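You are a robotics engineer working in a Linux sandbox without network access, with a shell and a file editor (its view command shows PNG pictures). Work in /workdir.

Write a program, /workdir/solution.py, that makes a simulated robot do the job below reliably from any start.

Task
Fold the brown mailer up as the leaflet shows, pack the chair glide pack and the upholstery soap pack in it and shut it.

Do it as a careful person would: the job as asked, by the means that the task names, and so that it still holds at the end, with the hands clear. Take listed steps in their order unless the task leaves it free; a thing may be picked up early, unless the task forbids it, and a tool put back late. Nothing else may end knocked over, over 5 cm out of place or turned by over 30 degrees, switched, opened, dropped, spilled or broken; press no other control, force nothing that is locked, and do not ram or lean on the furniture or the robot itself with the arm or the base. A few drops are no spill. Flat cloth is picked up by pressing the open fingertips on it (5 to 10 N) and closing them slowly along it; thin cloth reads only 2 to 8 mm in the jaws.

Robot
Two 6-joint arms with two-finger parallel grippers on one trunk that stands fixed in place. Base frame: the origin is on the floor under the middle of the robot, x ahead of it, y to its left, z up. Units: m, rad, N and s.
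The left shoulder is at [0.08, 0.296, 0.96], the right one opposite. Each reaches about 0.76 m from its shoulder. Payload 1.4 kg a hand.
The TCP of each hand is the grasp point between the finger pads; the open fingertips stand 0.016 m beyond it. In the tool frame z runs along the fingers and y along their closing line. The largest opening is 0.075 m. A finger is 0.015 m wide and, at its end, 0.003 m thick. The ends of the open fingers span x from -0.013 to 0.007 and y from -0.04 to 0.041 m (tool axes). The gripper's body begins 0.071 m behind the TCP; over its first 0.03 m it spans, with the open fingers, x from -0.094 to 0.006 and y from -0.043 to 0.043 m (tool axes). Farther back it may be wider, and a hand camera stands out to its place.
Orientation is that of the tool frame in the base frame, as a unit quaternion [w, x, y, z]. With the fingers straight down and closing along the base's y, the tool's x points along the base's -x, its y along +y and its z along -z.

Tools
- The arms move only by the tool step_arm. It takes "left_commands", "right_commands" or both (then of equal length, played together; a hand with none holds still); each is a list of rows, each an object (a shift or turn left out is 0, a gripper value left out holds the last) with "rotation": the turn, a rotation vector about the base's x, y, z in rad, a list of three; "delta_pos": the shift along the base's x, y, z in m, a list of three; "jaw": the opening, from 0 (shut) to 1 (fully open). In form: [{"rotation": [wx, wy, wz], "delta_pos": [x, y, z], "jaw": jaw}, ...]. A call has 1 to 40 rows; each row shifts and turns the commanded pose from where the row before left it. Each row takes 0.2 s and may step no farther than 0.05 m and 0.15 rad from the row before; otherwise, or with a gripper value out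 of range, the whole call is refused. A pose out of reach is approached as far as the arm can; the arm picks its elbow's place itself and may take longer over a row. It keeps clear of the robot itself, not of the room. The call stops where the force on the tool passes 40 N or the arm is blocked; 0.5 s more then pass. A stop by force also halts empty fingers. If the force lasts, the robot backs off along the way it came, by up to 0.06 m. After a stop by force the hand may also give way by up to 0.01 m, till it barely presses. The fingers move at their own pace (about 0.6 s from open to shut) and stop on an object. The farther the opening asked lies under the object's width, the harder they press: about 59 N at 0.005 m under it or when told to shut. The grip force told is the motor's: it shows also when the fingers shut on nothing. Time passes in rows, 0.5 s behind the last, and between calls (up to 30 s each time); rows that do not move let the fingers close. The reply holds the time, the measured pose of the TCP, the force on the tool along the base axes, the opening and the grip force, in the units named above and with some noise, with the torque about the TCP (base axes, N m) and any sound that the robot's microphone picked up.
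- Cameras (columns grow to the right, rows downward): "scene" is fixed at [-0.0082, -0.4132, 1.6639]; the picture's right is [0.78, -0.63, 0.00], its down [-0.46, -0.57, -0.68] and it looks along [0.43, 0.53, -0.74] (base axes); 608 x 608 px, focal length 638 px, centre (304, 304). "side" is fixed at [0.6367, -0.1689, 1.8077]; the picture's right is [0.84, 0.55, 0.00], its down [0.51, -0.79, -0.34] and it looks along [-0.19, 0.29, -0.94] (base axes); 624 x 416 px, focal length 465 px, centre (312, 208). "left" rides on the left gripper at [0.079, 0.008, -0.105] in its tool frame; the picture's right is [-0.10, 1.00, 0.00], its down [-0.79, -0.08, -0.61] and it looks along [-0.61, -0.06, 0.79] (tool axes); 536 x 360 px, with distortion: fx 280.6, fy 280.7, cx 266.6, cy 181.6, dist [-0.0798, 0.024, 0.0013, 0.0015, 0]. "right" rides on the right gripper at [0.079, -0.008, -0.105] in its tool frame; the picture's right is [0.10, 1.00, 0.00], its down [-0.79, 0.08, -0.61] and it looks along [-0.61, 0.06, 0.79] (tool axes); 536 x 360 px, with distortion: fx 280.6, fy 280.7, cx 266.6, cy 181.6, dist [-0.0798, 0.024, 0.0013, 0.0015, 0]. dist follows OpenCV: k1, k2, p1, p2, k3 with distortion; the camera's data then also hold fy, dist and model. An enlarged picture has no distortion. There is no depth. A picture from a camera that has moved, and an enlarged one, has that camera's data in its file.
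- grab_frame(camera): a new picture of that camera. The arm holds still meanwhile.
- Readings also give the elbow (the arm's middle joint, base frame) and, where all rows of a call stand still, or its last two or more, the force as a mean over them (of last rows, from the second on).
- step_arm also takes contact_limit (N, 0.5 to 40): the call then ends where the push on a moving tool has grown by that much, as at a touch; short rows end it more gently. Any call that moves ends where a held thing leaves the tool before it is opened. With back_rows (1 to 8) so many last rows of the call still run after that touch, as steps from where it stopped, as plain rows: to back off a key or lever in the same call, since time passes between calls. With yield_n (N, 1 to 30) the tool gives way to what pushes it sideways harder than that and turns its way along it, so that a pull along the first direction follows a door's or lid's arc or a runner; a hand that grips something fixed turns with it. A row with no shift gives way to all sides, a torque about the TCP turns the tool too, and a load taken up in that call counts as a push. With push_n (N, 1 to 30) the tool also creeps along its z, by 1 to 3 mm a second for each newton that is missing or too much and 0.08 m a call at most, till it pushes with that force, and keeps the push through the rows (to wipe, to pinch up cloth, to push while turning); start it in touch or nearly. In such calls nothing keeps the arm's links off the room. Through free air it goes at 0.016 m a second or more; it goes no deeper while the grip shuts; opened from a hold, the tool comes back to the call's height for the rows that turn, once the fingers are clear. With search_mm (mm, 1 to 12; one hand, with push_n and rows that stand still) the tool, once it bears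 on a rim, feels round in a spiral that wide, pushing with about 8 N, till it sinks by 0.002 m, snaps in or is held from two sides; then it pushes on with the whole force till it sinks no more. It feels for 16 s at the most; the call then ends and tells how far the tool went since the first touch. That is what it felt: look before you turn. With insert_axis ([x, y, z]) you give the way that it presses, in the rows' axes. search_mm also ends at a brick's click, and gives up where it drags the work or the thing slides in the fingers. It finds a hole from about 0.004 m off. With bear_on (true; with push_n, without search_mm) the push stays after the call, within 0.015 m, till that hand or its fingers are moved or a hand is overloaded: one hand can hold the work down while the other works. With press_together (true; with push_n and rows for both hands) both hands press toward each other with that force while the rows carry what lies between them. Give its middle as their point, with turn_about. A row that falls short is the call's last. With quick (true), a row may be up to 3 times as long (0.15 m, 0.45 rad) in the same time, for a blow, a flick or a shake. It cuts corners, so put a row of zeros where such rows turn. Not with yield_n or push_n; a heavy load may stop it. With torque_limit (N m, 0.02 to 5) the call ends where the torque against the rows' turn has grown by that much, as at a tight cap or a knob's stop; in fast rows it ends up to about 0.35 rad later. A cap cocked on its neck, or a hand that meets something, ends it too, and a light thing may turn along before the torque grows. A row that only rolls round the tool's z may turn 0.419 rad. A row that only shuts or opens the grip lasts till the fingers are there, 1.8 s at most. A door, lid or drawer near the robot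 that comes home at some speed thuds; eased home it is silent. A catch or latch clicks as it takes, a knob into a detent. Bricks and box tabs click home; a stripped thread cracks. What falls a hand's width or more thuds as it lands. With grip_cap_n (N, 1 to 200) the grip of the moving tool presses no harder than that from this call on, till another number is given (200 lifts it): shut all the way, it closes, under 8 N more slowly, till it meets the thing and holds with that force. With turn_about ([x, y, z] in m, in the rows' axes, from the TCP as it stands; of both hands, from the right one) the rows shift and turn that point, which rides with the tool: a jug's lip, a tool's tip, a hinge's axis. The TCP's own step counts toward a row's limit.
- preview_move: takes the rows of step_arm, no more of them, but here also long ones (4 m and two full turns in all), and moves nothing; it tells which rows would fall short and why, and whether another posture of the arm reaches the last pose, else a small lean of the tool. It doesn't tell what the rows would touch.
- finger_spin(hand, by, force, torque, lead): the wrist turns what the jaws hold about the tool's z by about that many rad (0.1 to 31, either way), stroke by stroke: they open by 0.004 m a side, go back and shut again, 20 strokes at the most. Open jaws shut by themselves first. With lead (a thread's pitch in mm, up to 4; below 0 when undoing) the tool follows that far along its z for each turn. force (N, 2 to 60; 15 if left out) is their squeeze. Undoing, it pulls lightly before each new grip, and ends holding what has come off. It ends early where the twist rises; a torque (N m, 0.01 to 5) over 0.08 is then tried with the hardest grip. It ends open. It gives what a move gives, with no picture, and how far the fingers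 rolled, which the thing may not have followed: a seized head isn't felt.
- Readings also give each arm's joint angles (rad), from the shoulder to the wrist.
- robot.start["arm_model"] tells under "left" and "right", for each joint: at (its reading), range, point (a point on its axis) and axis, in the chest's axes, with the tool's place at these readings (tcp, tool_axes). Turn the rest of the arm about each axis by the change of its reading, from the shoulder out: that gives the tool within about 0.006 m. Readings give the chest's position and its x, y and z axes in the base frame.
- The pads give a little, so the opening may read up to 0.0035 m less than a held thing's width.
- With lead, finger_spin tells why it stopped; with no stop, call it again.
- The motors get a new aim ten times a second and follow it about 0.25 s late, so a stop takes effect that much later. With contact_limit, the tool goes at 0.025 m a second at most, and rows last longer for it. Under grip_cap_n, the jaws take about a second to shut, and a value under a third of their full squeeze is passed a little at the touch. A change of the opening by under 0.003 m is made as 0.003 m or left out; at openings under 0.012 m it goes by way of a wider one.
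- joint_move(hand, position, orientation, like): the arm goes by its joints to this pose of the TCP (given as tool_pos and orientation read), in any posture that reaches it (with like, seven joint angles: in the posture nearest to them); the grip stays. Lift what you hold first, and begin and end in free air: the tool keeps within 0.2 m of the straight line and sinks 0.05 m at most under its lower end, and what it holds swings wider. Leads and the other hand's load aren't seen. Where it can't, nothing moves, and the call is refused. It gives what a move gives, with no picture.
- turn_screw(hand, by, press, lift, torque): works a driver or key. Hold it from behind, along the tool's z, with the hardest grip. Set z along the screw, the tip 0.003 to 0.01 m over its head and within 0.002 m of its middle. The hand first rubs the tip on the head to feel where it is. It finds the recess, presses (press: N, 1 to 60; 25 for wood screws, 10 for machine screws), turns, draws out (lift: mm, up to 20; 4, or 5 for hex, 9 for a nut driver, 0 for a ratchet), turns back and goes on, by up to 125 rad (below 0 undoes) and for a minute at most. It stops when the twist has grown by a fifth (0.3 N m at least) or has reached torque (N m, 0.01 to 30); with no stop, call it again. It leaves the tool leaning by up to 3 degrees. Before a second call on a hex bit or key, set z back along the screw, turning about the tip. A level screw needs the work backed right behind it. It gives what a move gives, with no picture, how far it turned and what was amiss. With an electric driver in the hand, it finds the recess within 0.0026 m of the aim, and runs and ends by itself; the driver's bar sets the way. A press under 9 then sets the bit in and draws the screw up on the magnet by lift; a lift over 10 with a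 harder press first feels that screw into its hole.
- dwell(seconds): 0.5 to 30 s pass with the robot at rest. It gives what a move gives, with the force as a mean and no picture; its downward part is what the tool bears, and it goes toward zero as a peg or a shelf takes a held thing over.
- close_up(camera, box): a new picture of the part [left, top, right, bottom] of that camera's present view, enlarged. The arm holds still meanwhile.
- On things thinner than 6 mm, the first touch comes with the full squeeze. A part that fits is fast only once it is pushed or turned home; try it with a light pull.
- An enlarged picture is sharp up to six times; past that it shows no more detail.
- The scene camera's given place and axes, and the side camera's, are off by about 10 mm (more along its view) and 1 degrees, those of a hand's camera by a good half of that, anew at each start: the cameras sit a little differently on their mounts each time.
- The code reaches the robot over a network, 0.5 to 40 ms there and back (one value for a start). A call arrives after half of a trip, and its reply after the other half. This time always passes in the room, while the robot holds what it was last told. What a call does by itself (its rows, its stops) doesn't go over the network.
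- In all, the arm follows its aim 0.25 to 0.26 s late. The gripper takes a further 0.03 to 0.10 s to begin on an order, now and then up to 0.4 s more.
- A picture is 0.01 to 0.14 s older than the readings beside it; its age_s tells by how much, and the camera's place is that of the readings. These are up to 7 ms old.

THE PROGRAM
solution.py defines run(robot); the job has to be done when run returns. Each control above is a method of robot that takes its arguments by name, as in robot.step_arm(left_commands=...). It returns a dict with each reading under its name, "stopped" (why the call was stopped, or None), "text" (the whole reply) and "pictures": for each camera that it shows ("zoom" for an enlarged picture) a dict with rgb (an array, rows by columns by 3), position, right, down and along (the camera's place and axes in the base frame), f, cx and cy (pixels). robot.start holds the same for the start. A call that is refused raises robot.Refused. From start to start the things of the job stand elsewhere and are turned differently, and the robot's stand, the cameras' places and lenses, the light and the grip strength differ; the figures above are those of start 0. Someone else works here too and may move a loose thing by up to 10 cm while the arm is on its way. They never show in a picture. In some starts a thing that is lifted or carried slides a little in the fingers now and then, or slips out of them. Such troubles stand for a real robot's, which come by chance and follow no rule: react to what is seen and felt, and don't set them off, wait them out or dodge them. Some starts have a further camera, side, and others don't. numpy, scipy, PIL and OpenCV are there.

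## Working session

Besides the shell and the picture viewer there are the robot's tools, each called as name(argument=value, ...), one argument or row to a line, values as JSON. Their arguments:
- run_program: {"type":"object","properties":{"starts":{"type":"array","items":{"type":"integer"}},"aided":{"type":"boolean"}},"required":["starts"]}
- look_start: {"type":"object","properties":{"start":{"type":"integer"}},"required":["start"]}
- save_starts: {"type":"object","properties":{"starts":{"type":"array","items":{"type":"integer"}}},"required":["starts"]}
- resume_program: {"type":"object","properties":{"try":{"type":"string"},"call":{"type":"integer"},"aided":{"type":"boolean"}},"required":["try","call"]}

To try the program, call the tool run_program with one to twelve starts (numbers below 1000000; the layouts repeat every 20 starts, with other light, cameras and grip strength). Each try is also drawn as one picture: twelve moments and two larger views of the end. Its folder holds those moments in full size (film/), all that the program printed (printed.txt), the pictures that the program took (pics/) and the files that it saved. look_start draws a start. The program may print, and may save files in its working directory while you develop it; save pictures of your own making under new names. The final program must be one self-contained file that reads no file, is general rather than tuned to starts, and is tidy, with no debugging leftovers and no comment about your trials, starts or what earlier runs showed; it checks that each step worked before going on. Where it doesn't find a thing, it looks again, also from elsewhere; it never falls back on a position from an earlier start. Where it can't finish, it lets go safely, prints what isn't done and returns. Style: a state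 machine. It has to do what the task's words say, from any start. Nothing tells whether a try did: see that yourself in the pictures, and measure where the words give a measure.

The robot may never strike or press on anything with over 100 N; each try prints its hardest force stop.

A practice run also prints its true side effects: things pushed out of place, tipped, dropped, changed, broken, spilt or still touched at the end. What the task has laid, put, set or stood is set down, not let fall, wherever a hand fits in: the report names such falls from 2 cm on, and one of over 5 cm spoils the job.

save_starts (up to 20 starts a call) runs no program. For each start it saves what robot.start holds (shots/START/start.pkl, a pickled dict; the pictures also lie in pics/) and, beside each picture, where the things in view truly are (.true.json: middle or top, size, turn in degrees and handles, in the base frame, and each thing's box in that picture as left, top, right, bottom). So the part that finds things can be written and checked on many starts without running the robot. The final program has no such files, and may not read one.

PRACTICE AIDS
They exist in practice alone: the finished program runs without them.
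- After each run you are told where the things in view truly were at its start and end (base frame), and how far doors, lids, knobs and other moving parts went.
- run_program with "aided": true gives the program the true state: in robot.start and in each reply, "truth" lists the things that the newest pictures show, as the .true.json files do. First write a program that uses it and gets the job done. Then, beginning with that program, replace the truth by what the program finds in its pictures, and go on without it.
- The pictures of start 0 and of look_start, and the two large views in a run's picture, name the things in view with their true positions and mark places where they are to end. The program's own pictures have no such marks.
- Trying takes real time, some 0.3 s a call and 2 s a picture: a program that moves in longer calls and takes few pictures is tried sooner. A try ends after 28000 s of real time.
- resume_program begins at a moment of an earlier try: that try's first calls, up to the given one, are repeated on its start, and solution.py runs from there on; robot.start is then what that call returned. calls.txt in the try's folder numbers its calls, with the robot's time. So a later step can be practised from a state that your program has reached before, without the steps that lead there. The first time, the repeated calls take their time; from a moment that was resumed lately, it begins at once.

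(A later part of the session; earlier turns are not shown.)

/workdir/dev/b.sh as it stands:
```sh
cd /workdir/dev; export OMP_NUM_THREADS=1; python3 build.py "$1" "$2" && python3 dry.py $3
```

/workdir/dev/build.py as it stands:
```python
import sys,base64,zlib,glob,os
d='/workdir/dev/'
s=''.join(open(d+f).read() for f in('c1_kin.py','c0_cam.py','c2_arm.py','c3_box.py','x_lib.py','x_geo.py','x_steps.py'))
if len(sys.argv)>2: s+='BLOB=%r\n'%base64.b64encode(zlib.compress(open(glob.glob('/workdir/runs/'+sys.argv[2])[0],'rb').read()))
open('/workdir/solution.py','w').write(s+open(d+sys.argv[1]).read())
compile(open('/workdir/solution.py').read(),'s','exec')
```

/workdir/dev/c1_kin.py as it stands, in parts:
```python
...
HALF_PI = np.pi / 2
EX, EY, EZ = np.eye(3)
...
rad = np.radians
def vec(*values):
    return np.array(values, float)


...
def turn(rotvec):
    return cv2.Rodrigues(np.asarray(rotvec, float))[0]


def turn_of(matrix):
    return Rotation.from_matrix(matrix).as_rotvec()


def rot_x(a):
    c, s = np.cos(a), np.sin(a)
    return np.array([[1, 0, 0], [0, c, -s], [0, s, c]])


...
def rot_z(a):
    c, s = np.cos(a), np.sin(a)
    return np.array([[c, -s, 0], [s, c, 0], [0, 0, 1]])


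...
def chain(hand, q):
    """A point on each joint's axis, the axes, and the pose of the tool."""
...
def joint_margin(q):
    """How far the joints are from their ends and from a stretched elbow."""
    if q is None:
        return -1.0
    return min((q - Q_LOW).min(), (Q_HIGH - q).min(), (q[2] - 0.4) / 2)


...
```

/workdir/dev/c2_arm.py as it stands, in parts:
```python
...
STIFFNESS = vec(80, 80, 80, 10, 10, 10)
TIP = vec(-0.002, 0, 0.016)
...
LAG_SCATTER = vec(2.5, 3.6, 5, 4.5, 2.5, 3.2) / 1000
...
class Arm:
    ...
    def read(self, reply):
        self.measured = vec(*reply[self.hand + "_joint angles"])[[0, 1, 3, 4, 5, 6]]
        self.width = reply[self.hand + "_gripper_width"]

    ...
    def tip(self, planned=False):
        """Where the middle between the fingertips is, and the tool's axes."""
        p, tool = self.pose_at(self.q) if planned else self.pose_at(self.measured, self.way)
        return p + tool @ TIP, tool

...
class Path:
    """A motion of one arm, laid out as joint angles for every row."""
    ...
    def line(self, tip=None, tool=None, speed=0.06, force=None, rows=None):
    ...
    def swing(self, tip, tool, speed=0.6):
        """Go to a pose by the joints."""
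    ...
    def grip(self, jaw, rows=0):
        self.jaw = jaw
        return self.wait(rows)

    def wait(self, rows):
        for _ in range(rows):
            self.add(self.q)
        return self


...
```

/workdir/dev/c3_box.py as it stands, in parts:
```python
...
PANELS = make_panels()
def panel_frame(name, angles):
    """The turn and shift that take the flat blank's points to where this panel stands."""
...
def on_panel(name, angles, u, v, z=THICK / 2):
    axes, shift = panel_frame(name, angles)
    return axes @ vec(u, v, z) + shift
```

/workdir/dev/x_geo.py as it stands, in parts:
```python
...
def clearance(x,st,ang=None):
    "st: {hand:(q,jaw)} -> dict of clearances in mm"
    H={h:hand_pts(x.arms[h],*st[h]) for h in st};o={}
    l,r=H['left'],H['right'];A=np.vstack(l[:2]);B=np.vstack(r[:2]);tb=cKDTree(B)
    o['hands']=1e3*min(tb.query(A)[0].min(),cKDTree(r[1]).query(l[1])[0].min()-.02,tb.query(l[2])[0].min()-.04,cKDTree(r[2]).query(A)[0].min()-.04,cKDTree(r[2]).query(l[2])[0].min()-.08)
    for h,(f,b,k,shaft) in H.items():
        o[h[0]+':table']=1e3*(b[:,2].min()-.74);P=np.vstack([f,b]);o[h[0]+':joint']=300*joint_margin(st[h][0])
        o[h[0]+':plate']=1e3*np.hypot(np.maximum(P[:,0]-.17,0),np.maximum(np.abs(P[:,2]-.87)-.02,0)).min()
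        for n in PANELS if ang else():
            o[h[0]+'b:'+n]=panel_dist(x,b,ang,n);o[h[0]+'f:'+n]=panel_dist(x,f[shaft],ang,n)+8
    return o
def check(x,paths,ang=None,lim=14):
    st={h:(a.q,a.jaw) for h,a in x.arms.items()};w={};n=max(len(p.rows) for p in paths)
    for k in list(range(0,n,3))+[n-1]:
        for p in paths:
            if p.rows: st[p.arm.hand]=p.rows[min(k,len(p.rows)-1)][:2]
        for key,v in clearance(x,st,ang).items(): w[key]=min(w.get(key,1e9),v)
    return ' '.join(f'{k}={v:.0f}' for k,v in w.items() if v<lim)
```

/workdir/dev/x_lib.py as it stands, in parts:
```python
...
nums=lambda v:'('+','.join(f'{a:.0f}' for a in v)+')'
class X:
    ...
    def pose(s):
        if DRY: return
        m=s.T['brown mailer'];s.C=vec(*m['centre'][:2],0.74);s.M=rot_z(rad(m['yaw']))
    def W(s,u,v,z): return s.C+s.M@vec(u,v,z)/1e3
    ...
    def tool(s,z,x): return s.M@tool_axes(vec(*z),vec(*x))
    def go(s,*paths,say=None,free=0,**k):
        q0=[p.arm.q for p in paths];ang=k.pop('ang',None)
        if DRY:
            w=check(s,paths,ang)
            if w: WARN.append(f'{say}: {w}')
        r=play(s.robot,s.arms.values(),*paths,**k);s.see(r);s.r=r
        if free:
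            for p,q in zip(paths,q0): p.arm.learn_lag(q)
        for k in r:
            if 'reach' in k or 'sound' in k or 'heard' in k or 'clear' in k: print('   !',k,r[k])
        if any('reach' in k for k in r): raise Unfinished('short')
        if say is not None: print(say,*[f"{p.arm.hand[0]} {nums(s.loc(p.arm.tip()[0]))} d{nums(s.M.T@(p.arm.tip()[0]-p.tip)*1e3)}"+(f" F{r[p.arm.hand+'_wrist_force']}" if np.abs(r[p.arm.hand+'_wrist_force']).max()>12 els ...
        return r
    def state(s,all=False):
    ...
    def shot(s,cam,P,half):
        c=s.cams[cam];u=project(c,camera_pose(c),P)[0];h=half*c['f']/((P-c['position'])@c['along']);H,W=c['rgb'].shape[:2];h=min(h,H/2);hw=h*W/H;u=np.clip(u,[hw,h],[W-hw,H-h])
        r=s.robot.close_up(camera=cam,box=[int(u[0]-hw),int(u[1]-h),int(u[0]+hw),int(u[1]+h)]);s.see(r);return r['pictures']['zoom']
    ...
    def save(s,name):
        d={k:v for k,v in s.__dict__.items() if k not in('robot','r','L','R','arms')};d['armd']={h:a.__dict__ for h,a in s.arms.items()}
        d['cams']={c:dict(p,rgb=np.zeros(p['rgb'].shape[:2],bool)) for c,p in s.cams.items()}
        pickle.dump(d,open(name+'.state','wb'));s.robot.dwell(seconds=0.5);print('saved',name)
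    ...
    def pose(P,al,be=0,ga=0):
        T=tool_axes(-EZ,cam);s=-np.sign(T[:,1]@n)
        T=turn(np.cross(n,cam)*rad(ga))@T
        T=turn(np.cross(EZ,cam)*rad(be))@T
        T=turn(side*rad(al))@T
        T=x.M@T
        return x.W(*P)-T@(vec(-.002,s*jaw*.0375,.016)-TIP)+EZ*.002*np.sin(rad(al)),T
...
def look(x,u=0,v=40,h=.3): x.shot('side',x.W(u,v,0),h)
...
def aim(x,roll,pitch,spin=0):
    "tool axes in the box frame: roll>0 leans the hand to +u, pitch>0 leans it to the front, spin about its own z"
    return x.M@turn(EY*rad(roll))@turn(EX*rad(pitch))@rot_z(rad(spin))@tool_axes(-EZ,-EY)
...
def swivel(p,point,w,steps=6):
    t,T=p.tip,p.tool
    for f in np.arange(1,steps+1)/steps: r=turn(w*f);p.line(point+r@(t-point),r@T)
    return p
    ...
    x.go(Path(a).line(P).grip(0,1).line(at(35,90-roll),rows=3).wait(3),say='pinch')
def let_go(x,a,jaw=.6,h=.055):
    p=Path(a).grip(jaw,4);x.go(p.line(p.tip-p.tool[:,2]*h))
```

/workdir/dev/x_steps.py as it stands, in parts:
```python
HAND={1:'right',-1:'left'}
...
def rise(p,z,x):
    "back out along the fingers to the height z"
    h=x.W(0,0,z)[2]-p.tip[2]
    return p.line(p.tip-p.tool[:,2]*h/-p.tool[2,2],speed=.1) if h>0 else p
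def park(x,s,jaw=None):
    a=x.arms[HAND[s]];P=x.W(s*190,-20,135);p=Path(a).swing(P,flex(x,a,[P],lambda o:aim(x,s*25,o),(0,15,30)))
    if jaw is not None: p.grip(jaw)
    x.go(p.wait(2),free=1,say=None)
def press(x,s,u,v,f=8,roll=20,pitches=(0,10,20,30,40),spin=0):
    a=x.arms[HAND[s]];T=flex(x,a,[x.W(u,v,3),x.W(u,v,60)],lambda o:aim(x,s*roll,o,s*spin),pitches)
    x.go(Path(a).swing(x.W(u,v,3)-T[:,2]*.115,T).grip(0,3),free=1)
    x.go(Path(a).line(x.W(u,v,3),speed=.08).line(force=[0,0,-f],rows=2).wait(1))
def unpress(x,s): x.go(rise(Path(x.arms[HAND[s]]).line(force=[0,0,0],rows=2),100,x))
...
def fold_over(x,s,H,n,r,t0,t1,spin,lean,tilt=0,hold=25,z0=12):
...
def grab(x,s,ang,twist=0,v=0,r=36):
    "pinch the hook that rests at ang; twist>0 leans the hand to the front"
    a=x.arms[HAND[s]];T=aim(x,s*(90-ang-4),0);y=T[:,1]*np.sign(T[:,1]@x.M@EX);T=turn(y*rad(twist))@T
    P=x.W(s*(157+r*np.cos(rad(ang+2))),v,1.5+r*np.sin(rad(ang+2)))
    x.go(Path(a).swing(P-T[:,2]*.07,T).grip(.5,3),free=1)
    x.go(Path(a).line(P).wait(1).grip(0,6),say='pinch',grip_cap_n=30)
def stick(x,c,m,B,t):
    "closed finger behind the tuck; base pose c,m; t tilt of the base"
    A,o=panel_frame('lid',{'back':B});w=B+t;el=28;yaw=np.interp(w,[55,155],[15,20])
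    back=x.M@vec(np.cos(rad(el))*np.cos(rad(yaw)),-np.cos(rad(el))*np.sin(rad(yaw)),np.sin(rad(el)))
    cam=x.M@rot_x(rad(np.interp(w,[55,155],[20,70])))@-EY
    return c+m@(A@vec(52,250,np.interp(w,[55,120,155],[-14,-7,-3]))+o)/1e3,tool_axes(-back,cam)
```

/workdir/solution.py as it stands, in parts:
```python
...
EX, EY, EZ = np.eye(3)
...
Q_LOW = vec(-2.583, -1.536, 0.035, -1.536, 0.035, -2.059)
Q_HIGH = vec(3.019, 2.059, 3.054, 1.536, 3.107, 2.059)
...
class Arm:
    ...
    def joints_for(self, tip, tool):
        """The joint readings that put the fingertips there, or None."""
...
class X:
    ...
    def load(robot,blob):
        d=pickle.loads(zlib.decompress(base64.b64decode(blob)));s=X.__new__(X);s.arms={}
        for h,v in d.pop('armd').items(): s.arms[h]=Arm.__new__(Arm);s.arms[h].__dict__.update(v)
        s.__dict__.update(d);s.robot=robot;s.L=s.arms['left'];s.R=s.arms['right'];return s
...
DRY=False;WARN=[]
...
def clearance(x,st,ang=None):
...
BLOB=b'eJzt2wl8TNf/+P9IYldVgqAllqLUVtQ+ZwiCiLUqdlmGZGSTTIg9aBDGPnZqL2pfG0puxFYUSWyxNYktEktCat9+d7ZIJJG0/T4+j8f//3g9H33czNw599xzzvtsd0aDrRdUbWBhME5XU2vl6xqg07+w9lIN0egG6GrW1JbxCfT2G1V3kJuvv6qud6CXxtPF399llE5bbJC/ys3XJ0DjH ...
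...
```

View /workdir/v/a.png

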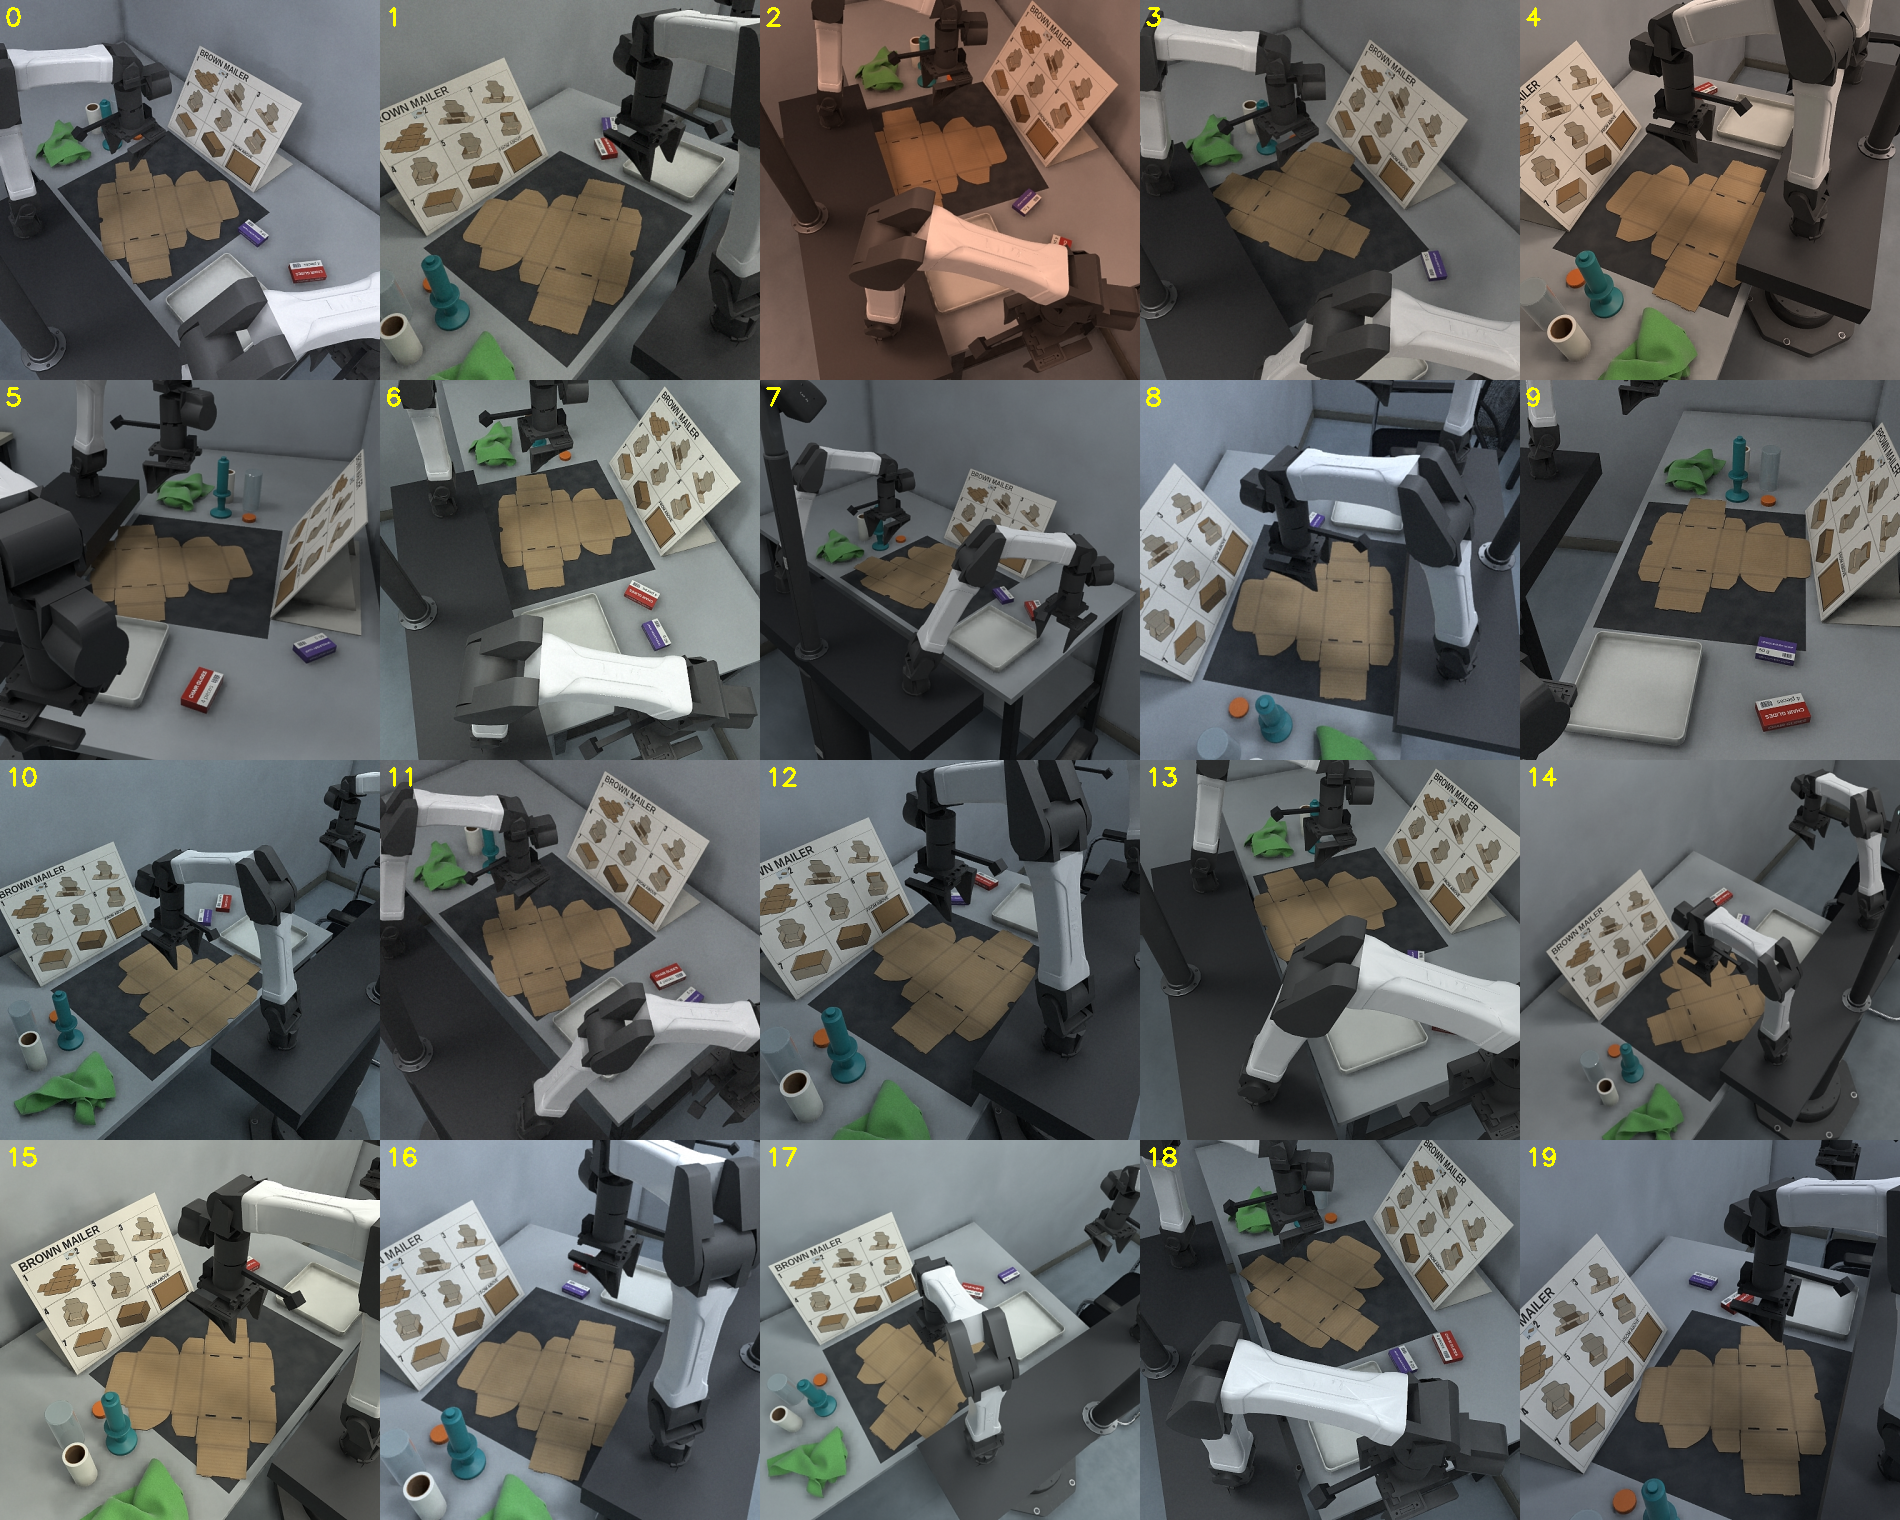

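```bash
cd /workdir/dev; python3 - <<'E'
s=open('x_geo.py').read()
s=s.replace("        for n in PANELS if ang else():","""        D=getattr(x,'shift',vec(0,0,0));cyl=lambda P:np.hypot(np.maximum(np.linalg.norm((P-D)[:,:2]-[.55,.455],axis=1)-.034,0),np.maximum(P[:,2]-.923,0)).min()
        o[h[0]+':roller']=1e3*min(cyl(P),cyl(k)-.04);Q=P-D
        o[h[0]+':tray']=1e3*np.linalg.norm(np.maximum(np.abs(Q-[.435,-.235,.752])-[.108,.108,.013],0),axis=1).min()+8
        o[h[0]+':leaflet']=1e3*(((Q-[.75,0,.74])@[-.87,0,.5]).min())
        for n in PANELS if ang else():""")
open('x_geo.py','w').write(s)
E
cat > e19.py <<'E'
@guarded
def run(x,L,R):
    park(x,-1);grab(x,-1,38,-15)
    C0,M0=x.C,x.M;rel=M0.T@(L.tip(True)[0]-C0),M0.T@L.tip(True)[1];x.C,x.M=vec(.43,.06,.74),rot_z(-HALF_PI);H=vec(0,-.0565,0)
    def base(f,psi,al=0):
        m=turn(f*turn_of(x.M@M0.T))@M0;t=rot_x(rad(psi));return C0+f*(x.C-C0)+m@(H-t@H+.0625*vec(0,np.cos(rad(al))-1,np.sin(rad(al)))),m@t
    def lp(p,f,psi,al=0): c,m=base(f,psi,al);p.line(c+m@rel[0],m@rel[1],rows=1)
    p=Path(L)
    for f in np.linspace(0,1,11)[1:]: lp(p,f,30*f,30*f)
    x.go(p.wait(1),say='moved')
    T=aim(x,15,8,90);P=x.W(20,-85,3)
    x.go(Path(R).swing(P-T[:,2]*.08,T).grip(0,3),free=1);x.go(Path(R).line(P-T[:,2]*.025))
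    pl,pr=Path(L),Path(R).line(P,rows=6).line(force=[0,0,-8],rows=3)
    for f in np.linspace(0,1,7)[1:]: lp(pl,1,30+10*f,30-30*f)
    x.go(pl,pr.wait(1),say='pin');TT=76
    p=Path(L)
    for t in np.linspace(40,TT,9)[1:]: lp(p,1,t)
    x.go(p.wait(2),say='tilt');x.shot('side',x.W(0,0,50),.3);x.robot.dwell(seconds=15);T2=52
    p=Path(L)
    for t in np.linspace(TT,T2,6)[1:]: lp(p,1,t,(TT-t)*.5)
    pr=Path(R).wait(2).line(force=[0,0,0],rows=2);x.go(p,rise(pr,110,x).wait(1),say='unpin');al=(TT-T2)*.5
    def st(c,m,B,t,v):
        P,T=stick(x,c,m,B,t);A,_=panel_frame('lid',{'back':B});return P+m@A@EY*(v-250)/1e3,T
    P,T=st(*base(1,T2,al),-9,T2,250)
    x.go(Path(R).swing(P-T[:,2]*.1,T),free=1);x.go(Path(R).line(P).wait(1),say='behind')
    pl,pr=Path(L),Path(R)
    for f in np.linspace(0,1,17)[1:]: t=T2*(1-f);lp(pl,1,t,al*max(0,1-2*f));pr.line(*st(*base(1,t,al*max(0,1-2*f)),-9+f*99,t,250-45*f),rows=1)
    x.go(pl.wait(2),pr.wait(2),say='down')
    def sw(a,b):
        p=Path(R)
        for t in np.linspace(a,b,15)[1:]: p.line(*st(x.C,x.M,t,0,np.interp(t,[90,140],[205,165])),rows=1)
        return p
    x.go(sw(90,157).wait(2),say='over');x.shot('side',x.W(0,0,50),.3);x.robot.dwell(seconds=25)
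    p=sw(157,80);x.go(p.line(p.tip-p.tool[:,2]*.09).wait(2),say='off');park(x,1);let_go(x,-1);park(x,-1)
    x.shot('side',x.W(0,0,50),.25);print(x.state(1));x.pose();x.save('back')
    press(x,-1,-55,20,12,roll=30,pitches=(15,),spin=90)
    fold_over(x,1,(45,-56.5),(0,1),50,32,151,90,18,20)
    park(x,1);unpress(x,-1);park(x,-1);x.shot('side',x.W(0,40,50),.25);print(x.state(1));x.pose();x.save('front')
E
sed -i 's/^def let_go(x,a,jaw=.6,h=.055):/def let_go0(x,a,jaw=.6,h=.055):/' x_lib.py; ./b.sh e19.py '033*/wing.state'
```

```text
0 t0
over r (52,-41,49) d(-0,1,1) ? box[-39. -59.   2.] y0 t0
off r (128,73,188) d(-1,0,-0) ? box[-39. -59.   2.] y0 t0

  File "solution.py", line 763, in run
    p=sw(157,80);x.go(p.line(p.tip-p.tool[:,2]*.09).wait(2),say='off');park(x,1);let_go(x,-1);park(x,-1)
  File "solution.py", line 658, in let_go
    p=Path(x.arms[HAND[s]]).grip(jaw,5);x.go(rise(p,z,x))
  File "solution.py", line 630, in rise
    return p.line(p.tip-p.tool[:,2]*h/-p.tool[2,2],speed=.1) if h>0 else p
  File "solution.py", line 283, in line
    raise Unfinished(f"a place is out of the {self.arm.hand} hand's reach: {tip} {q}")
Unfinished: a place is out of the left hand's reach: [0.4642 0.3394 0.85  ] [-0.2493  1.2536  0.8277  1.5869  0.8489 -0.5552]

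None: l:joint=8 l:roller=2
pinch: l:roller=-4
moved: l:roller=9
tilt: l:table=10
down: l:roller=2
over: l:roller=2 r:table=8 r:tray=8
off: l:roller=2 r:tray=8
None: l:roller=2
```

```bash
cd /workdir/dev; python3 - <<'E'
s=open('e19.py').read()
s=s.replace("park(x,-1);grab(x,-1,38,-15)","park(x,-1);press(x,1,30,0,12);fold_over(x,-1,(-160,0),(1,0),50,40,125,0,5,10,hold=1);unpress(x,1);park(x,1);look(x);print(x.state(1));x.pose();x.save('hook');grab(x,-1,60,-15,15)")
open('e19.py','w').write(s)
s=open('x_steps.py').read()
s=s.replace("el=28;yaw","el=np.interp(w,[100,150],[28,42]);yaw")
open('x_steps.py','w').write(s)
E
./b.sh e19.py '033*/wing.state'
```

```text
0 t0
over r (52,-41,50) d(-0,1,1) ? box[-39. -59.   2.] y0 t0
off r (128,73,188) d(-1,0,-0) ? box[-39. -59.   2.] y0 t0

  File "solution.py", line 763, in run
    p=sw(157,80);x.go(p.line(p.tip-p.tool[:,2]*.09).wait(2),say='off');park(x,1);let_go(x,-1);park(x,-1)
  File "solution.py", line 658, in let_go
    p=Path(x.arms[HAND[s]]).grip(jaw,5);x.go(rise(p,z,x))
  File "solution.py", line 630, in rise
    return p.line(p.tip-p.tool[:,2]*h/-p.tool[2,2],speed=.1) if h>0 else p
  File "solution.py", line 283, in line
    raise Unfinished(f"a place is out of the {self.arm.hand} hand's reach: {tip} {q}")
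Unfinished: a place is out of the left hand's reach: [0.4679 0.2713 0.85  ] [-0.1075  1.1241  0.7055  1.5957  1.1312 -0.2172]

tilt: l:joint=1
```

```bash
cd /workdir/dev; cat > lab.py <<'E'
import sys,os,pickle,numpy as np
exec(compile(open('/workdir/solution.py').read(),'solution.py','exec'))
class Mk: start=None
x=X.load(Mk(),BLOB);DRY=True;x.M=rot_z(-HALF_PI);L,R=x.L,x.R
SITES=[((.43,.06),(0,0)),((.37,.06),(-.15,0)),((.37,.21),(-.15,.15)),((.40,.21),(-.05,.15))]
def site(i): x.C=vec(*SITES[i][0],.74);x.shift=vec(*SITES[i][1],0)
PARK={'left':(vec(0,.1,1.6,1.4,1.57,0),0),'right':(vec(.3,.1,1.6,1.4,1.57,0),0)}
def worst(poses,ang=None,skip=()):
    "poses: list of {hand:(P,T,jaw)}"
    w={}
    for ps in poses:
        st=dict(PARK);an=ps.pop('ang',ang)
        for h,(P,T,j) in ps.items():
            q=x.arms[h].joints_for(P,T)
            if q is None: return -99,'far'
            st[h]=(q,j)
        for k,v in clearance(x,st,an).items():
            if k=='hands' and len(ps)<2 or k!='hands' and not any(k[0]==h[0] for h in ps) or any(z in k for z in skip): continue
            if 'joint' in k: q=st['left' if k[0]=='l' else 'right'][0];k+=str(1+int(np.minimum(q-Q_LOW,Q_HIGH-q).argmin()))
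            w[k]=min(w.get(k,1e9),v)
    k=min(w,key=w.get);return round(w[k]),k
E
cat > t.py <<'E'
exec(open('/workdir/dev/lab.py').read())
for ang in(50,62):
 for tw in(-10,0,10):
  o=[]
  for i in range(4):
    site(i);s=-1;T=aim(x,s*(90-ang-4),0);y=T[:,1]*np.sign(T[:,1]@x.M@EX);T=turn(y*rad(tw))@T;P=x.W(s*(157+36*np.cos(rad(ang+2))),15,1.5+36*np.sin(rad(ang+2)));H=x.W(0,-56.5,0)
    o.append(worst([{'left':(P-T[:,2]*.07,T,0)},{'left':(P,T,0)}]))
    for t in(60,76): r=x.M@rot_x(rad(t))@x.M.T;o.append(worst([{'left':(H+r@(P-H),r@T,0)}]))
  print(ang,tw,*[f'{a}{b[2:]}' for a,b in o])
E
OMP_NUM_THREADS=1 python3 t.py
```

```text
50 -10 16roller 51table 16joint3 15roller 5plate -47joint3 -10joint4 5plate 0plate -59joint4 28plate 10plate
50 0 15roller 26table -141joint4 9roller -4joint3 -338joint4 9roller 15plate -33joint6 9roller 26table -4table
50 10 36roller -26joint4 -351joint4 6roller -121joint4 -517joint4 6roller 0plate -221joint6 20roller 1plate -166joint6
62 -10 54roller 36plate -21joint3 54roller 0plate -99r 51joint4 0plate 0plate 20joint4 11plate 6plate
62 0 54roller 25joint3 -280joint4 51roller -43joint3 -714joint2 51roller 0plate 0plate 51roller 23plate 0plate
62 10 69roller -75joint4 -447joint4 51roller -404joint4 -749joint2 51roller 0plate -114joint6 59roller 0plate -21table
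```

```bash
cd /workdir/dev; sed -i 's/grab(x,-1,60,-15,15)/grab(x,-1,60,-8,15)/; s/TT=76/TT=55/; s/T2=52/T2=40/; s/50,32,151,90,18,20/50,25,151,90,18,20/' e19.py; ./b.sh e19.py '033*/wing.state'
```

```text
,-0) ? box[-39. -59.   2.] y0 t0
unpin l (-174,-24,80) d(-0,0,0) r (49,-101,109) d(0,-1,-1) ? box[-39. -59.   2.] y0 t0

  File "/workdir/dev/dry.py", line 20, in <module>
    with contextlib.redirect_stdout(out): g['run'](m)
  File "solution.py", line 550, in run
    try: f(x,x.L,x.R)
  File "solution.py", line 754, in run
    x.go(Path(R).swing(P-T[:,2]*.1,T),free=1);x.go(Path(R).line(P).wait(1),say='behind')
  File "solution.py", line 283, in line
    raise Unfinished(f"a place is out of the {self.arm.hand} hand's reach: {tip} {q}")
Unfinished: a place is out of the right hand's reach: [0.6324 0.008  0.9083] None
```

```bash
cd /workdir/dev; sed -i 's/T2=40/T2=54/' e19.py; sed -i 's/lp(p,1,t,(TT-t)\*.5)/lp(p,1,t,(TT-t)*28)/; s/al=(TT-T2)\*.5/al=28/' e19.py;  ./b.sh e19.py '033*/wing.state'
```

```text
dry ok 182 s
over151: hands=-8
left: hands=-5
```

```bash
cd /workdir/dev; sed -i 's/press(x,-1,-55,20,12,roll=30/press(x,-1,-62,20,12,roll=35/; s/(45,-56.5),(0,1),50,25,151,90,18,20/(50,-56.5),(0,1),50,25,151,90,18,30/' e19.py;  ./b.sh e19.py '033*/wing.state'
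```

```text
dry ok 182 s
```

resume_program(
  try="033_start9",
  call=90,
  aided=true,
)

```text
start 9: the program ran to its end; ended at 412 s after 48 calls; force stops 0; side effects: none; picture: runs/045_start9/film.png
truly, at the start (base frame, m): brown mailer middle [0.471, 0.198, 0.742], turned -90.0 degrees; chair glide pack middle [0.703, -0.254, 0.749], turned -159.0 degrees; brown mailer inside top [0.475, 0.198, 0.743], turned -90.0 degrees; upholstery soap pack middle [0.686, -0.116, 0.749], turned -6.0 degrees; green cloth middle [0.403, 0.527, 0.763], its own corners [[0.314, 0.554, 0.742], [0.399, 0.488, 0.741], [0.333, 0.481, 0.747], [0.495, 0.652, 0.745]], 22% lying open; brown mailer left front ear middle [0.385, 0.313, 0.742], turned to -0.0 degrees (shut 90.0, open 0.0); brown mailer left inner wall middle [0.472, 0.392, 0.741], turned to 0.0 degrees (shut 90.0, open 0.0); white tray middle [0.435, -0.235, 0.752], turned -90.0 degrees; brown mailer left wall top middle [0.471, 0.357, 0.742], turned to 0.0 degrees (shut 90.0, open 0.0); teal lint roller middle [0.55, 0.455, 0.832], turned -90.0 degrees; brown mailer left outer wall middle [0.471, 0.323, 0.742], turned to -0.0 degrees (shut 90.0, open 0.0); sticky roll middle [0.55, 0.555, 0.79], turned -90.0 degrees; brown mailer front wall middle [0.383, 0.198, 0.742], turned to 0.0 degrees (shut 90.0, open 0.0); brown mailer left back ear middle [0.558, 0.312, 0.742], turned to 0.0 degrees (shut 90.0, open 0.0); clear cover middle [0.635, 0.525, 0.8], turned -90.0 degrees
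truly, at the end (base frame, m): brown mailer middle [0.472, 0.069, 0.741], turned -70.0 degrees; chair glide pack middle [0.703, -0.254, 0.749], turned -159.0 degrees; brown mailer inside top [0.476, 0.07, 0.743], turned -70.0 degrees; upholstery soap pack middle [0.686, -0.116, 0.749], turned -6.0 degrees; brown mailer left inner wall middle [0.412, 0.236, 0.773], turned to 3.6 degrees (shut 90.0, open 0.0); brown mailer left lid wing middle [0.515, 0.196, 0.857], turned to 0.0 degrees (shut 90.0, open 0.0); brown mailer left wall top middle [0.418, 0.218, 0.744], turned to 52.9 degrees (shut 90.0, open 0.0); brown mailer right front ear middle [0.432, -0.068, 0.755], turned to 1.1 degrees (shut 90.0, open 0.0); brown mailer left back ear middle [0.493, 0.198, 0.771], turned to -1.1 degrees (shut 90.0, open 0.0); brown mailer left outer wall middle [0.43, 0.186, 0.742], turned to 0.1 degrees (shut 90.0, open 0.0); white tray middle [0.435, -0.235, 0.752], turned -90.0 degrees; brown mailer left front ear middle [0.355, 0.149, 0.755], turned to 1.2 degrees (shut 90.0, open 0.0); brown mailer right inner wall middle [0.533, -0.102, 0.77], turned to 6.4 degrees (shut 90.0, open 0.0); brown mailer right wall top middle [0.526, -0.081, 0.744], turned to 43.3 degrees (shut 90.0, open 0.0); brown mailer right outer wall middle [0.514, -0.049, 0.742], turned to 0.0 degrees (shut 90.0, open 0.0); brown mailer front wall middle [0.392, 0.04, 0.755], turned to 25.7 degrees (shut 90.0, open 0.0)
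truly, parts that move: brown mailer left front ear turns from 90 (shut) to 0 (open) degrees: -0 at the start, -0 to 1.4 on the way, 1.2 at the end; brown mailer left inner wall turns from 90 (shut) to 0 (open) degrees: 0 at the start, 0 to 11.8 on the way, 3.6 at the end; brown mailer left wall top turns from 90 (shut) to 0 (open) degrees: 0 at the start, 0 to 100.8 on the way, 52.9 at the end; brown mailer left outer wall turns from 90 (shut) to 0 (open) degrees: -0 at the start, -0.1 to 2.5 on the way, 0.1 at the end; brown mailer front wall turns from 90 (shut) to 0 (open) degrees: 0 at the start, 0 to 53.6 on the way, 25.7 at the end; brown mailer left back ear turns from 90 (shut) to 0 (open) degrees: 0 at the start, -6.8 to 0.1 on the way, -1.1 at the end; brown mailer left lid wing turns from 90 (shut) to 0 (open) degrees: 0 at the start, 0 to 0 on the way, 0 at the end; brown mailer right inner wall turns from 90 (shut) to 0 (open) degrees: 6.8 at the start, 6.4 to 6.8 on the way, 6.4 at the end
over90 l (-173,-2,52) d(-8,-2,1) lt=69 rt=45 li=12 ri=7
over125 l (-142,-0,46) d(-7,-0,2) lo=2 lt=100
left l (-172,1,101) d(1,1,-1) lo=0 lt=54 li=4
lt=54 rt=45 li=4 ri=7
saved hook
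pinch l (-172,13,33) d(2,-2,-0) lt=58 li=6
moved l (-175,-24,93) d(-1,-4,-3) box[ -4. -19.  58.] y0 t29 F=153 rfe=1 lo=2 li=4
pin l (-174,-26,71) d(-0,-3,-1) r (26,-84,4) d(6,1,1) box[ -4. -15.  37.] y1 t39 F=38 lo=-0 lt=60
tilt l (-174,-45,77) d(-1,-3,-1) box[ -3. -26.  48.] y1 t54 F=54
unpin l (-174,-50,106) d(0,-1,-1) r (47,-100,111) d(-2,0,1) box[ -3. -28.  72.] y1 t54 F=32 lo=2 lt=56
behind r (52,148,247) d(-0,-1,-1) box[ -3. -28.  72.] y1 t54
down l (-177,10,34) d(-3,-5,0) r (58,86,164) d(6,18,14) box[ -5. -12.   2.] y-3 t1 F=30 B=74 L=10 lfe=1 lo=0 lt=60
over r (44,-21,69) d(-8,20,21) box[ -6. -12.   2.] y-3 t1 B=137 L=7 lbe=-2 rbe=-2
off r (128,74,187) d(-0,2,-1) box[-4. -7.  3.] y-2 t1 B=81 L=1 lbe=-1 rbe=-1
box[-4. -7.  2.] y-2 t0 F=29 B=80 lfe=1 rfe=1 lbe=-1 rbe=-1 lt=54 rt=44 li=4 ri=7
saved back
over90 r (62,-84,38) d(12,-23,-14) box[ 3.6 12.1  1. ] y6 t0 F=44
over151 r (78,-50,5) d(28,-35,-22) box[-6.6 45.8  1. ] y20 t0 F=11 B=76 rt=43
left r (50,-67,102) d(-1,1,0) box[-7.7 48.8  1. ] y22 t0 F=26 lt=53
box[-6.7 48.8  1. ] y22 t0 F=26 B=77 lfe=1 rfe=1 lbe=-1 lt=53 rt=43 li=4 ri=6
saved front
```

```bash
cd /workdir/dev; python3 - <<'E'
s=open('x_lib.py').read()
s=s.replace("""+(f" F{r[p.arm.hand+'_wrist_force']}" if np.abs(r[p.arm.hand+'_wrist_force']).max()>12 else '')""","""+f" f{nums(s.M.T@felt(p.arm))}" """)
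s+='''
def felt(a):
    pts,ax,p,T=chain(a.hand,a.measured);J=np.cross(ax,p+T@TIP-pts);w=1/(LAG_SCATTER*STIFFNESS)
    return a.force+np.linalg.lstsq(J*w[:,None],STIFFNESS*(a.q-a.measured)*w,rcond=None)[0]
'''
open('x_lib.py','w').write(s)
E
cat > t.py <<'E'
exec(open('/workdir/dev/lab.py').read())
import itertools
def earp(s,e,t,r=38,z=30,B=85):
    n=('right ' if s>0 else 'left ')+('back' if e>0 else 'front')+' ear';an={'back':B,'front':90,n:t,'right top':55,'left top':55}
    return x.W(*on_panel(n,an,s*(90.3+r),e*(56.5+z),-4)),an,n
for s in(-1,1):
  x.C=vec(.41,.08,.74)
  for t in(-10,30,60,90,130,165):
    P,an,n=earp(s,1,t,r=44 if t<70 else 38,B=85 if t<0 or t>140 else 92);res=[]
    for ro,pi,sp in itertools.product((10,25,40,50),(0,15,30,42),(-45,0,45,90)):
        T=aim(x,s*ro,pi,s*sp)
        if joint_margin(x.arms[HAND[s]].joints_for(P,T))<.03: continue
        w=worst([{HAND[s]:(P,T,0)}],an,skip=('f:'+n,));res.append((w[0],ro,pi,sp))
    res.sort(reverse=True);print(s,t,*[f'{b},{c},{d}:{a}' for a,b,c,d in res[:14] if a>10])
E
OMP_NUM_THREADS=1 python3 t.py
```

```text
-1 -10 40,0,-45:24 50,0,45:22 50,0,0:20 40,0,0:20 25,0,-45:20 40,15,0:18 40,42,90:16 25,42,90:14 50,15,45:13 40,15,-45:13 25,30,-45:13 10,42,90:13
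-1 30 10,42,-45:21 40,15,0:19 40,30,90:18 40,0,0:18 25,30,90:18 10,30,90:17 40,42,90:16 25,42,90:16 50,15,90:15 10,30,-45:12 40,30,0:11
-1 60 25,30,90:27 10,30,90:25 40,30,90:24 10,42,-45:21 10,42,0:19 25,42,45:18 10,30,-45:16 25,42,90:15 25,42,0:15 10,42,45:15 40,42,90:14 10,42,90:14 40,30,45:13 50,15,90:12
-1 90 25,42,0:22 10,42,0:22 10,30,90:22 25,30,90:19 25,42,45:16 25,30,-45:16 10,42,45:14 50,15,90:13 40,15,90:13 10,42,-45:13 10,42,90:12
-1 130 10,30,90:18 25,42,0:16 10,42,0:16 25,42,45:14 40,42,0:11 10,42,45:11
-1 165 10,30,90:27 25,30,90:14 10,42,45:13 10,42,0:13 25,42,0:12 40,42,0:11 10,42,-45:11
1 -10 50,0,0:20 40,0,0:20 25,0,-45:20 40,15,0:18 50,0,45:16 40,0,-45:16 25,42,90:14 40,15,-45:13 25,30,-45:13 10,42,90:13
1 30 10,42,-45:21 40,15,0:19 40,0,0:18 25,30,90:18 10,30,90:17 25,42,90:16 40,30,90:13 10,30,-45:12 40,30,0:11
1 60 25,30,90:27 10,30,90:25 10,42,-45:21 10,42,0:19 25,42,45:18 10,30,-45:16 25,42,90:15 25,42,0:15 10,42,45:15 10,42,90:14 40,30,90:12 40,15,0:12 25,30,-45:12 50,0,0:11
1 90 25,42,0:22 10,42,0:22 10,30,90:22 25,30,90:19 25,42,45:16 25,30,-45:16 10,42,45:14 10,42,-45:13 40,15,90:12 10,42,90:12
1 130 10,30,90:18 25,42,0:16 10,42,0:16 25,42,45:14 40,42,0:11 10,42,45:11
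1 165 10,30,90:27 25,30,90:14 10,42,45:13 10,42,0:13 25,42,0:12 40,42,0:11 10,42,-45:11
```

```bash
cd /workdir/dev; cat >> x_steps.py <<'E'
SN={1:'right ',-1:'left '}
def wall_pose(x,s,th,u=45,r=28,roll=38,off=0):
    "pinch on the front wall that stands at th"
    A,t=panel_frame('front',{'front':th});return x.W(*(A@vec(s*u,-56.5-r,1.5-off)+t)),x.M@A@rot_x(HALF_PI)@x.M.T@aim(x,s*roll,0,s*90)
def take_front(x,s,rest,u=45,f=10):
    a=x.arms[HAND[s]];th=max(rest,min(rest+26,62));P,T=wall_pose(x,s,th,u,28,off=28*np.tan(rad(th-rest)))
    x.go(Path(a).swing(P-T[:,2]*.075,T).grip(.5,3),free=1)
    x.go(Path(a).line(P).wait(1).grip(0,5).line(wall_pose(x,s,th,u)[0],rows=3),say='pinch',grip_cap_n=200)
    p=Path(a).line(force=[0,0,-6],rows=2)
    for t in np.linspace(th,91,7)[1:]: p.line(*wall_pose(x,s,t,u))
    x.go(p.line(force=[0,0,-f],rows=2).wait(2),say='upright')
EDGE=np.vstack([np.linspace([a,b,0],[c,d,-29],12) for a,b,c,d in((7,2,9,8),(7,-2,9,-8),(-6,2,-34,8),(-6,-2,-34,-8))]+[np.linspace([a,b,-29],[c,d,-70],12) for a,b,c,d in((9,8,10,22),(9,-8,10,-22),(-34,8,-83,22),(-34,-8,-83,-22))])
def touch(x,name,ang,u,v,T,gap=0):
    "tip place at which the shut fingers just touch the panel's outer face"
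    A,t=panel_frame(name,ang);Q=EDGE@(A.T@x.M.T@T).T+[u,v,0];poly=PANELS[name][3].astype('f4')
    k=[cv2.pointPolygonTest(poly,(q[0],q[1]),False)>=0 for q in Q]
    return x.W(*(A@vec(u,v,-Q[k,2].max()-gap)+t)),x.M@A[:,2]
def fold_ear(x,s,e,B=84,top=160,hold=15,F=2.5):
    a=x.arms[HAND[s]];n=SN[s]+('back' if e>0 else 'front')+' ear';an=lambda t:{'back':B,'front':90,n:t,'right top':55,'left top':55}
    def at(t,gap=0):
        if e>0: T=aim(x,s*np.interp(t,[60,150],[25,18]),np.interp(t,[0,60],[38,30]),s*90)
        else: T=aim(x,s*15,np.interp(t,[0,70,150],[25,15,3]))
        P,N=touch(x,n,an(t),s*(90.3+np.interp(t,[0,60],[40,36])),e*(56.5+34),T,gap);return P,T,N
    P,T,N=at(-3,7);W=P-T[:,2]*.035
    x.go(Path(a).swing(W+x.M@vec(s*.04,-.01,.05),T).grip(0,3),free=1,ang=an(0));x.go(Path(a).line(W).line(P).wait(1),say='at',ang=an(0))
    for t0,t1 in((0,45),(45,100),(100,top)):
        p=Path(a)
        for t in np.linspace(t0,t1,7)[1:]: P,T,N=at(t);p.line(P,T,force=N*F*min(1,t/20))
        x.go(p.wait(2),say=f'ear{t1}',ang=an(t1))
    x.robot.dwell(seconds=hold);p=Path(a)
    for t in np.linspace(top,95,6)[1:]: P,T,N=at(t);p.line(P,T,force=N*F*max(0,t-110)/60)
    p.line(at(90,5)[0]);x.go(rise(p,110,x).wait(1),say='off',ang=an(90))
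def fold_hook(x,s,rest,top=168,hold=15,F=4):
    a=x.arms[HAND[s]];n=SN[s]+'inner';an=lambda t:{'back':84,'front':90,SN[s]+'top':t*.93,n:t*.07,**{SN[s]+w+' ear':90 for w in('back','front')}}
    def at(t,gap=0):
        T=aim(x,s*np.interp(t,[50,100,160],[30,10,8]),25);P,N=touch(x,n,an(t),s*205,0,T,gap);return P,T,N
    P,T,N=at(rest,8);x.go(Path(a).swing(P-T[:,2]*.07,T).grip(0,3),free=1);x.go(Path(a).line(P))
    for t0,t1 in((rest,110),(110,top)):
        p=Path(a)
        for t in np.linspace(t0,t1,7)[1:]: P,T,N=at(t);p.line(P,T,force=N*F*min(1,(t-rest)/70))
        x.go(p.wait(2),say=f'hook{t1}',ang=an(t1))
    x.robot.dwell(seconds=hold);p=Path(a)
    for t in np.linspace(top,105,6)[1:]: P,T,N=at(t);p.line(P,T,force=N*F*max(0,t-120)/60)
    p.line(at(100,6)[0]);x.go(rise(p,110,x).wait(1),say='off')
def jaws(x,s,Q,roll,w,pitch=28):
    "the outer pad's end at Q=(u,z), the other one w away"
    return x.W(s*(Q[0]-w/2*np.cos(rad(roll))),0,Q[1]+w/2*np.sin(rad(roll))),aim(x,s*roll,pitch)
def roll_side(x,s,F=4):
    a=x.arms[HAND[s]];h=x.arms[HAND[-s]];an=lambda t,k:{'back':84,'front':90,SN[s]+'outer':t,SN[s]+'top':k*.9,SN[s]+'inner':k*.1,**{SN[s]+w+' ear':90 for w in('back','front')}}
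    P,T=jaws(x,s,(152,4),45,75);x.go(Path(a).swing(P-T[:,2]*.09,T).grip(1,3),free=1,ang=an(0,100))
    home=h.tip(True);f=h.force;x.go(swivel(Path(h).line(force=f*.3,rows=2),x.W(-s*93,0,0),x.M@EY*rad(-s*4),3).wait(2),say='tipped')
    x.go(Path(a).line(P).wait(1),say='under',ang=an(10,100))
    ph=Path(h).line(*home,force=f,rows=4);p=Path(a).wait(2)
    def arc(t): c,sn=np.cos(rad(t)),np.sin(rad(t));k=np.interp(t,[15,45],[13,2.5]);r=np.interp(t,[15,45,90],[57,50,48]);return (93.3+r*c+k*sn,1.5+r*sn-k*c),x.M@vec(-s*sn,0,c)*F
    for t0,t1 in((15,50),(50,90)):
        for t in np.linspace(t0,t1,7)[1:]: Q,f=arc(t);p.line(*jaws(x,s,Q,45,75),force=f)
        x.go(p.wait(2),ph.wait(1),say=f'wall{t1}',ang=an(t1,100));p=Path(a);ph=Path(h)
    for ro,w in((37,70),(29,64),(21,58),(13,54),(6,50)): p.grip(w/75).line(*jaws(x,s,(95.5,50),ro,w))
    x.go(p.wait(2),say='level',ang=an(90,100));p=Path(a)
    for al in(25,35,45,55,65,75):
        w=9+43*np.cos(rad(al));p.grip(w/75).line(*jaws(x,s,(95.5,62-43*np.sin(rad(al))-2),4,w),force=x.M@vec(-s*F*(1-al/75),0,-5*np.cos(rad(al))),rows=2)
    x.go(p.wait(2),say='down',ang=an(90,165));print('w',a.width)
    x.go(Path(a).grip(0).line(jaws(x,s,(95.5,20),2,10)[0],force=[0,0,0],rows=3).wait(5),say='squeeze',grip_cap_n=200);print('w',a.width)
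    x.go(rise(Path(a).grip(.4,4),120,x).wait(1),say='free')
E
cat > e20.py <<'E'
@guarded
def run(x,L,R):
    take_front(x,1,29);x.shot('side',x.W(0,0,40),.22);print(x.state(1));x.pose();x.save('held')
    fold_ear(x,-1,1);x.shot('side',x.W(0,0,40),.22);fold_ear(x,-1,-1);x.shot('side',x.W(0,0,40),.22);x.save('ears')
    fold_hook(x,-1,58);x.shot('side',x.W(0,0,40),.22);print(x.state(1));x.save('hook')
    roll_side(x,-1);park(x,-1);x.shot('side',x.W(0,0,40),.22);print(x.state(1));x.save('left')
E
./b.sh e20.py '045*/back.state'; grep dwell ../runs/045*/calls.txt | tail -6
```

```text
dry ok 135 s
None: r:plate=0
pinch: r:plate=0
None: rf:front=8 rb:right inner=0
at: lb:lid=3 lf:lid=8 lf:left back ear=8 lb:left wing=0 lf:left wing=8 rf:front=8 rb:right inner=0
ear45: lb:lid=11 lf:left back ear=12 lb:left wing=7 lf:left wing=8 rf:front=8 rb:right inner=0
ear100: rf:front=8 rb:right inner=0
ear160: hands=4 rf:front=8 rb:right inner=0
off: hands=9 lf:left back ear=14 rf:front=8 rb:right inner=0
None: rf:front=8 rb:right inner=0
at: rf:front=8 rb:right inner=0
ear45: rf:front=8 rb:right inner=0
ear100: lf:left front ear=9 lb:left wing=14 rf:front=8 rb:right inner=0
ear160: lb:lid=9 lf:left front ear=9 lb:left wing=8 rf:front=8 rb:right inner=0
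off: lb:lid=10 lf:left front ear=8 lb:left wing=9 rf:front=8 rb:right inner=0
hook110: rf:front=8
hook168: rf:front=8
None: rf:front=8
under: rf:front=8 rf:right front ear=11
wall50: lf:left outer=13 lf:left top=13 lf:left inner=11 rf:front=8 rf:right front ear=12
wall90: rf:front=8
level: lf:left outer=12 lf:left top=12 rf:front=8
down: lf:left front ear=11 lf:left back ear=14 lf:left outer=8 lf:left top=10 lf:left inner=13 rf:front=8
103 254.1 s dwell
112 290.8 s dwell
119 334.0 s dwell
125 348.1 s dwell
132 396.3 s dwell
138 411.5 s dwell
```

```bash
cd /workdir/dev; python3 - <<'E'
s=open('x_steps.py').read()
s=s.replace("T=aim(x,s*np.interp(t,[60,150],[25,18]),np.interp(t,[0,60],[38,30]),s*90)","T=aim(x,s*np.interp(t,[0,20,60,100,160],[45,48,45,25,20]),np.interp(t,[0,20,60,160],[5,10,42,45]))")
s=s.replace("[25,15,3]","[25,18,12]").replace("W=P-T[:,2]*.035\n    x.go(Path(a).swing(W+x.M@vec(s*.04,-.01,.05),T)","W=P-T[:,2]*.035\n    x.go(Path(a).swing(P-T[:,2]*.085,T)")
s=s.replace("u=45,r=28,roll=38","u=45,r=28,roll=29").replace("rest,u=45,f=10","rest,u=35,f=10").replace("min(rest+26,62)","min(rest+30,62)").replace("swing(P-T[:,2]*.075,T).grip(.5,3)","swing(P-T[:,2]*.055,T).grip(.55,3)")
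open('x_steps.py','w').write(s)
s=open('x_geo.py').read()
s=s.replace("    return ' '.join(f'{k}={v:.0f}' for k,v in w.items() if v<lim)","    idle=[h[0]+'f:' for h in st if not any(p.arm.hand==h for p in paths)]+['rf:front','lf:front']*0\n    return ' '.join(f'{k}={v:.0f}' for k,v in w.items() if v<lim and k[:3] not in idle)")
open('x_geo.py','w').write(s)
E
./b.sh e20.py '045*/back.state'
```

```text
dry ok 132 s
None: r:plate=14
ear45: lf:left back ear=13 lb:left inner=7
ear100: lb:left inner=2
ear160: hands=10
off: lf:left back ear=10
None: l:plate=12
at: l:plate=10
ear100: lf:left front ear=8
ear160: hands=12 lf:left front ear=8
off: lf:left front ear=8
wall50: lf:left outer=13 lf:left top=13 lf:left inner=11 rf:front=8
wall90: rf:front=8
level: hands=2 lf:left outer=12 lf:left top=12
down: hands=-2 lf:left front ear=11 lf:left back ear=14 lf:left outer=8 lf:left top=10 lf:left inner=13
squeeze: hands=13
```

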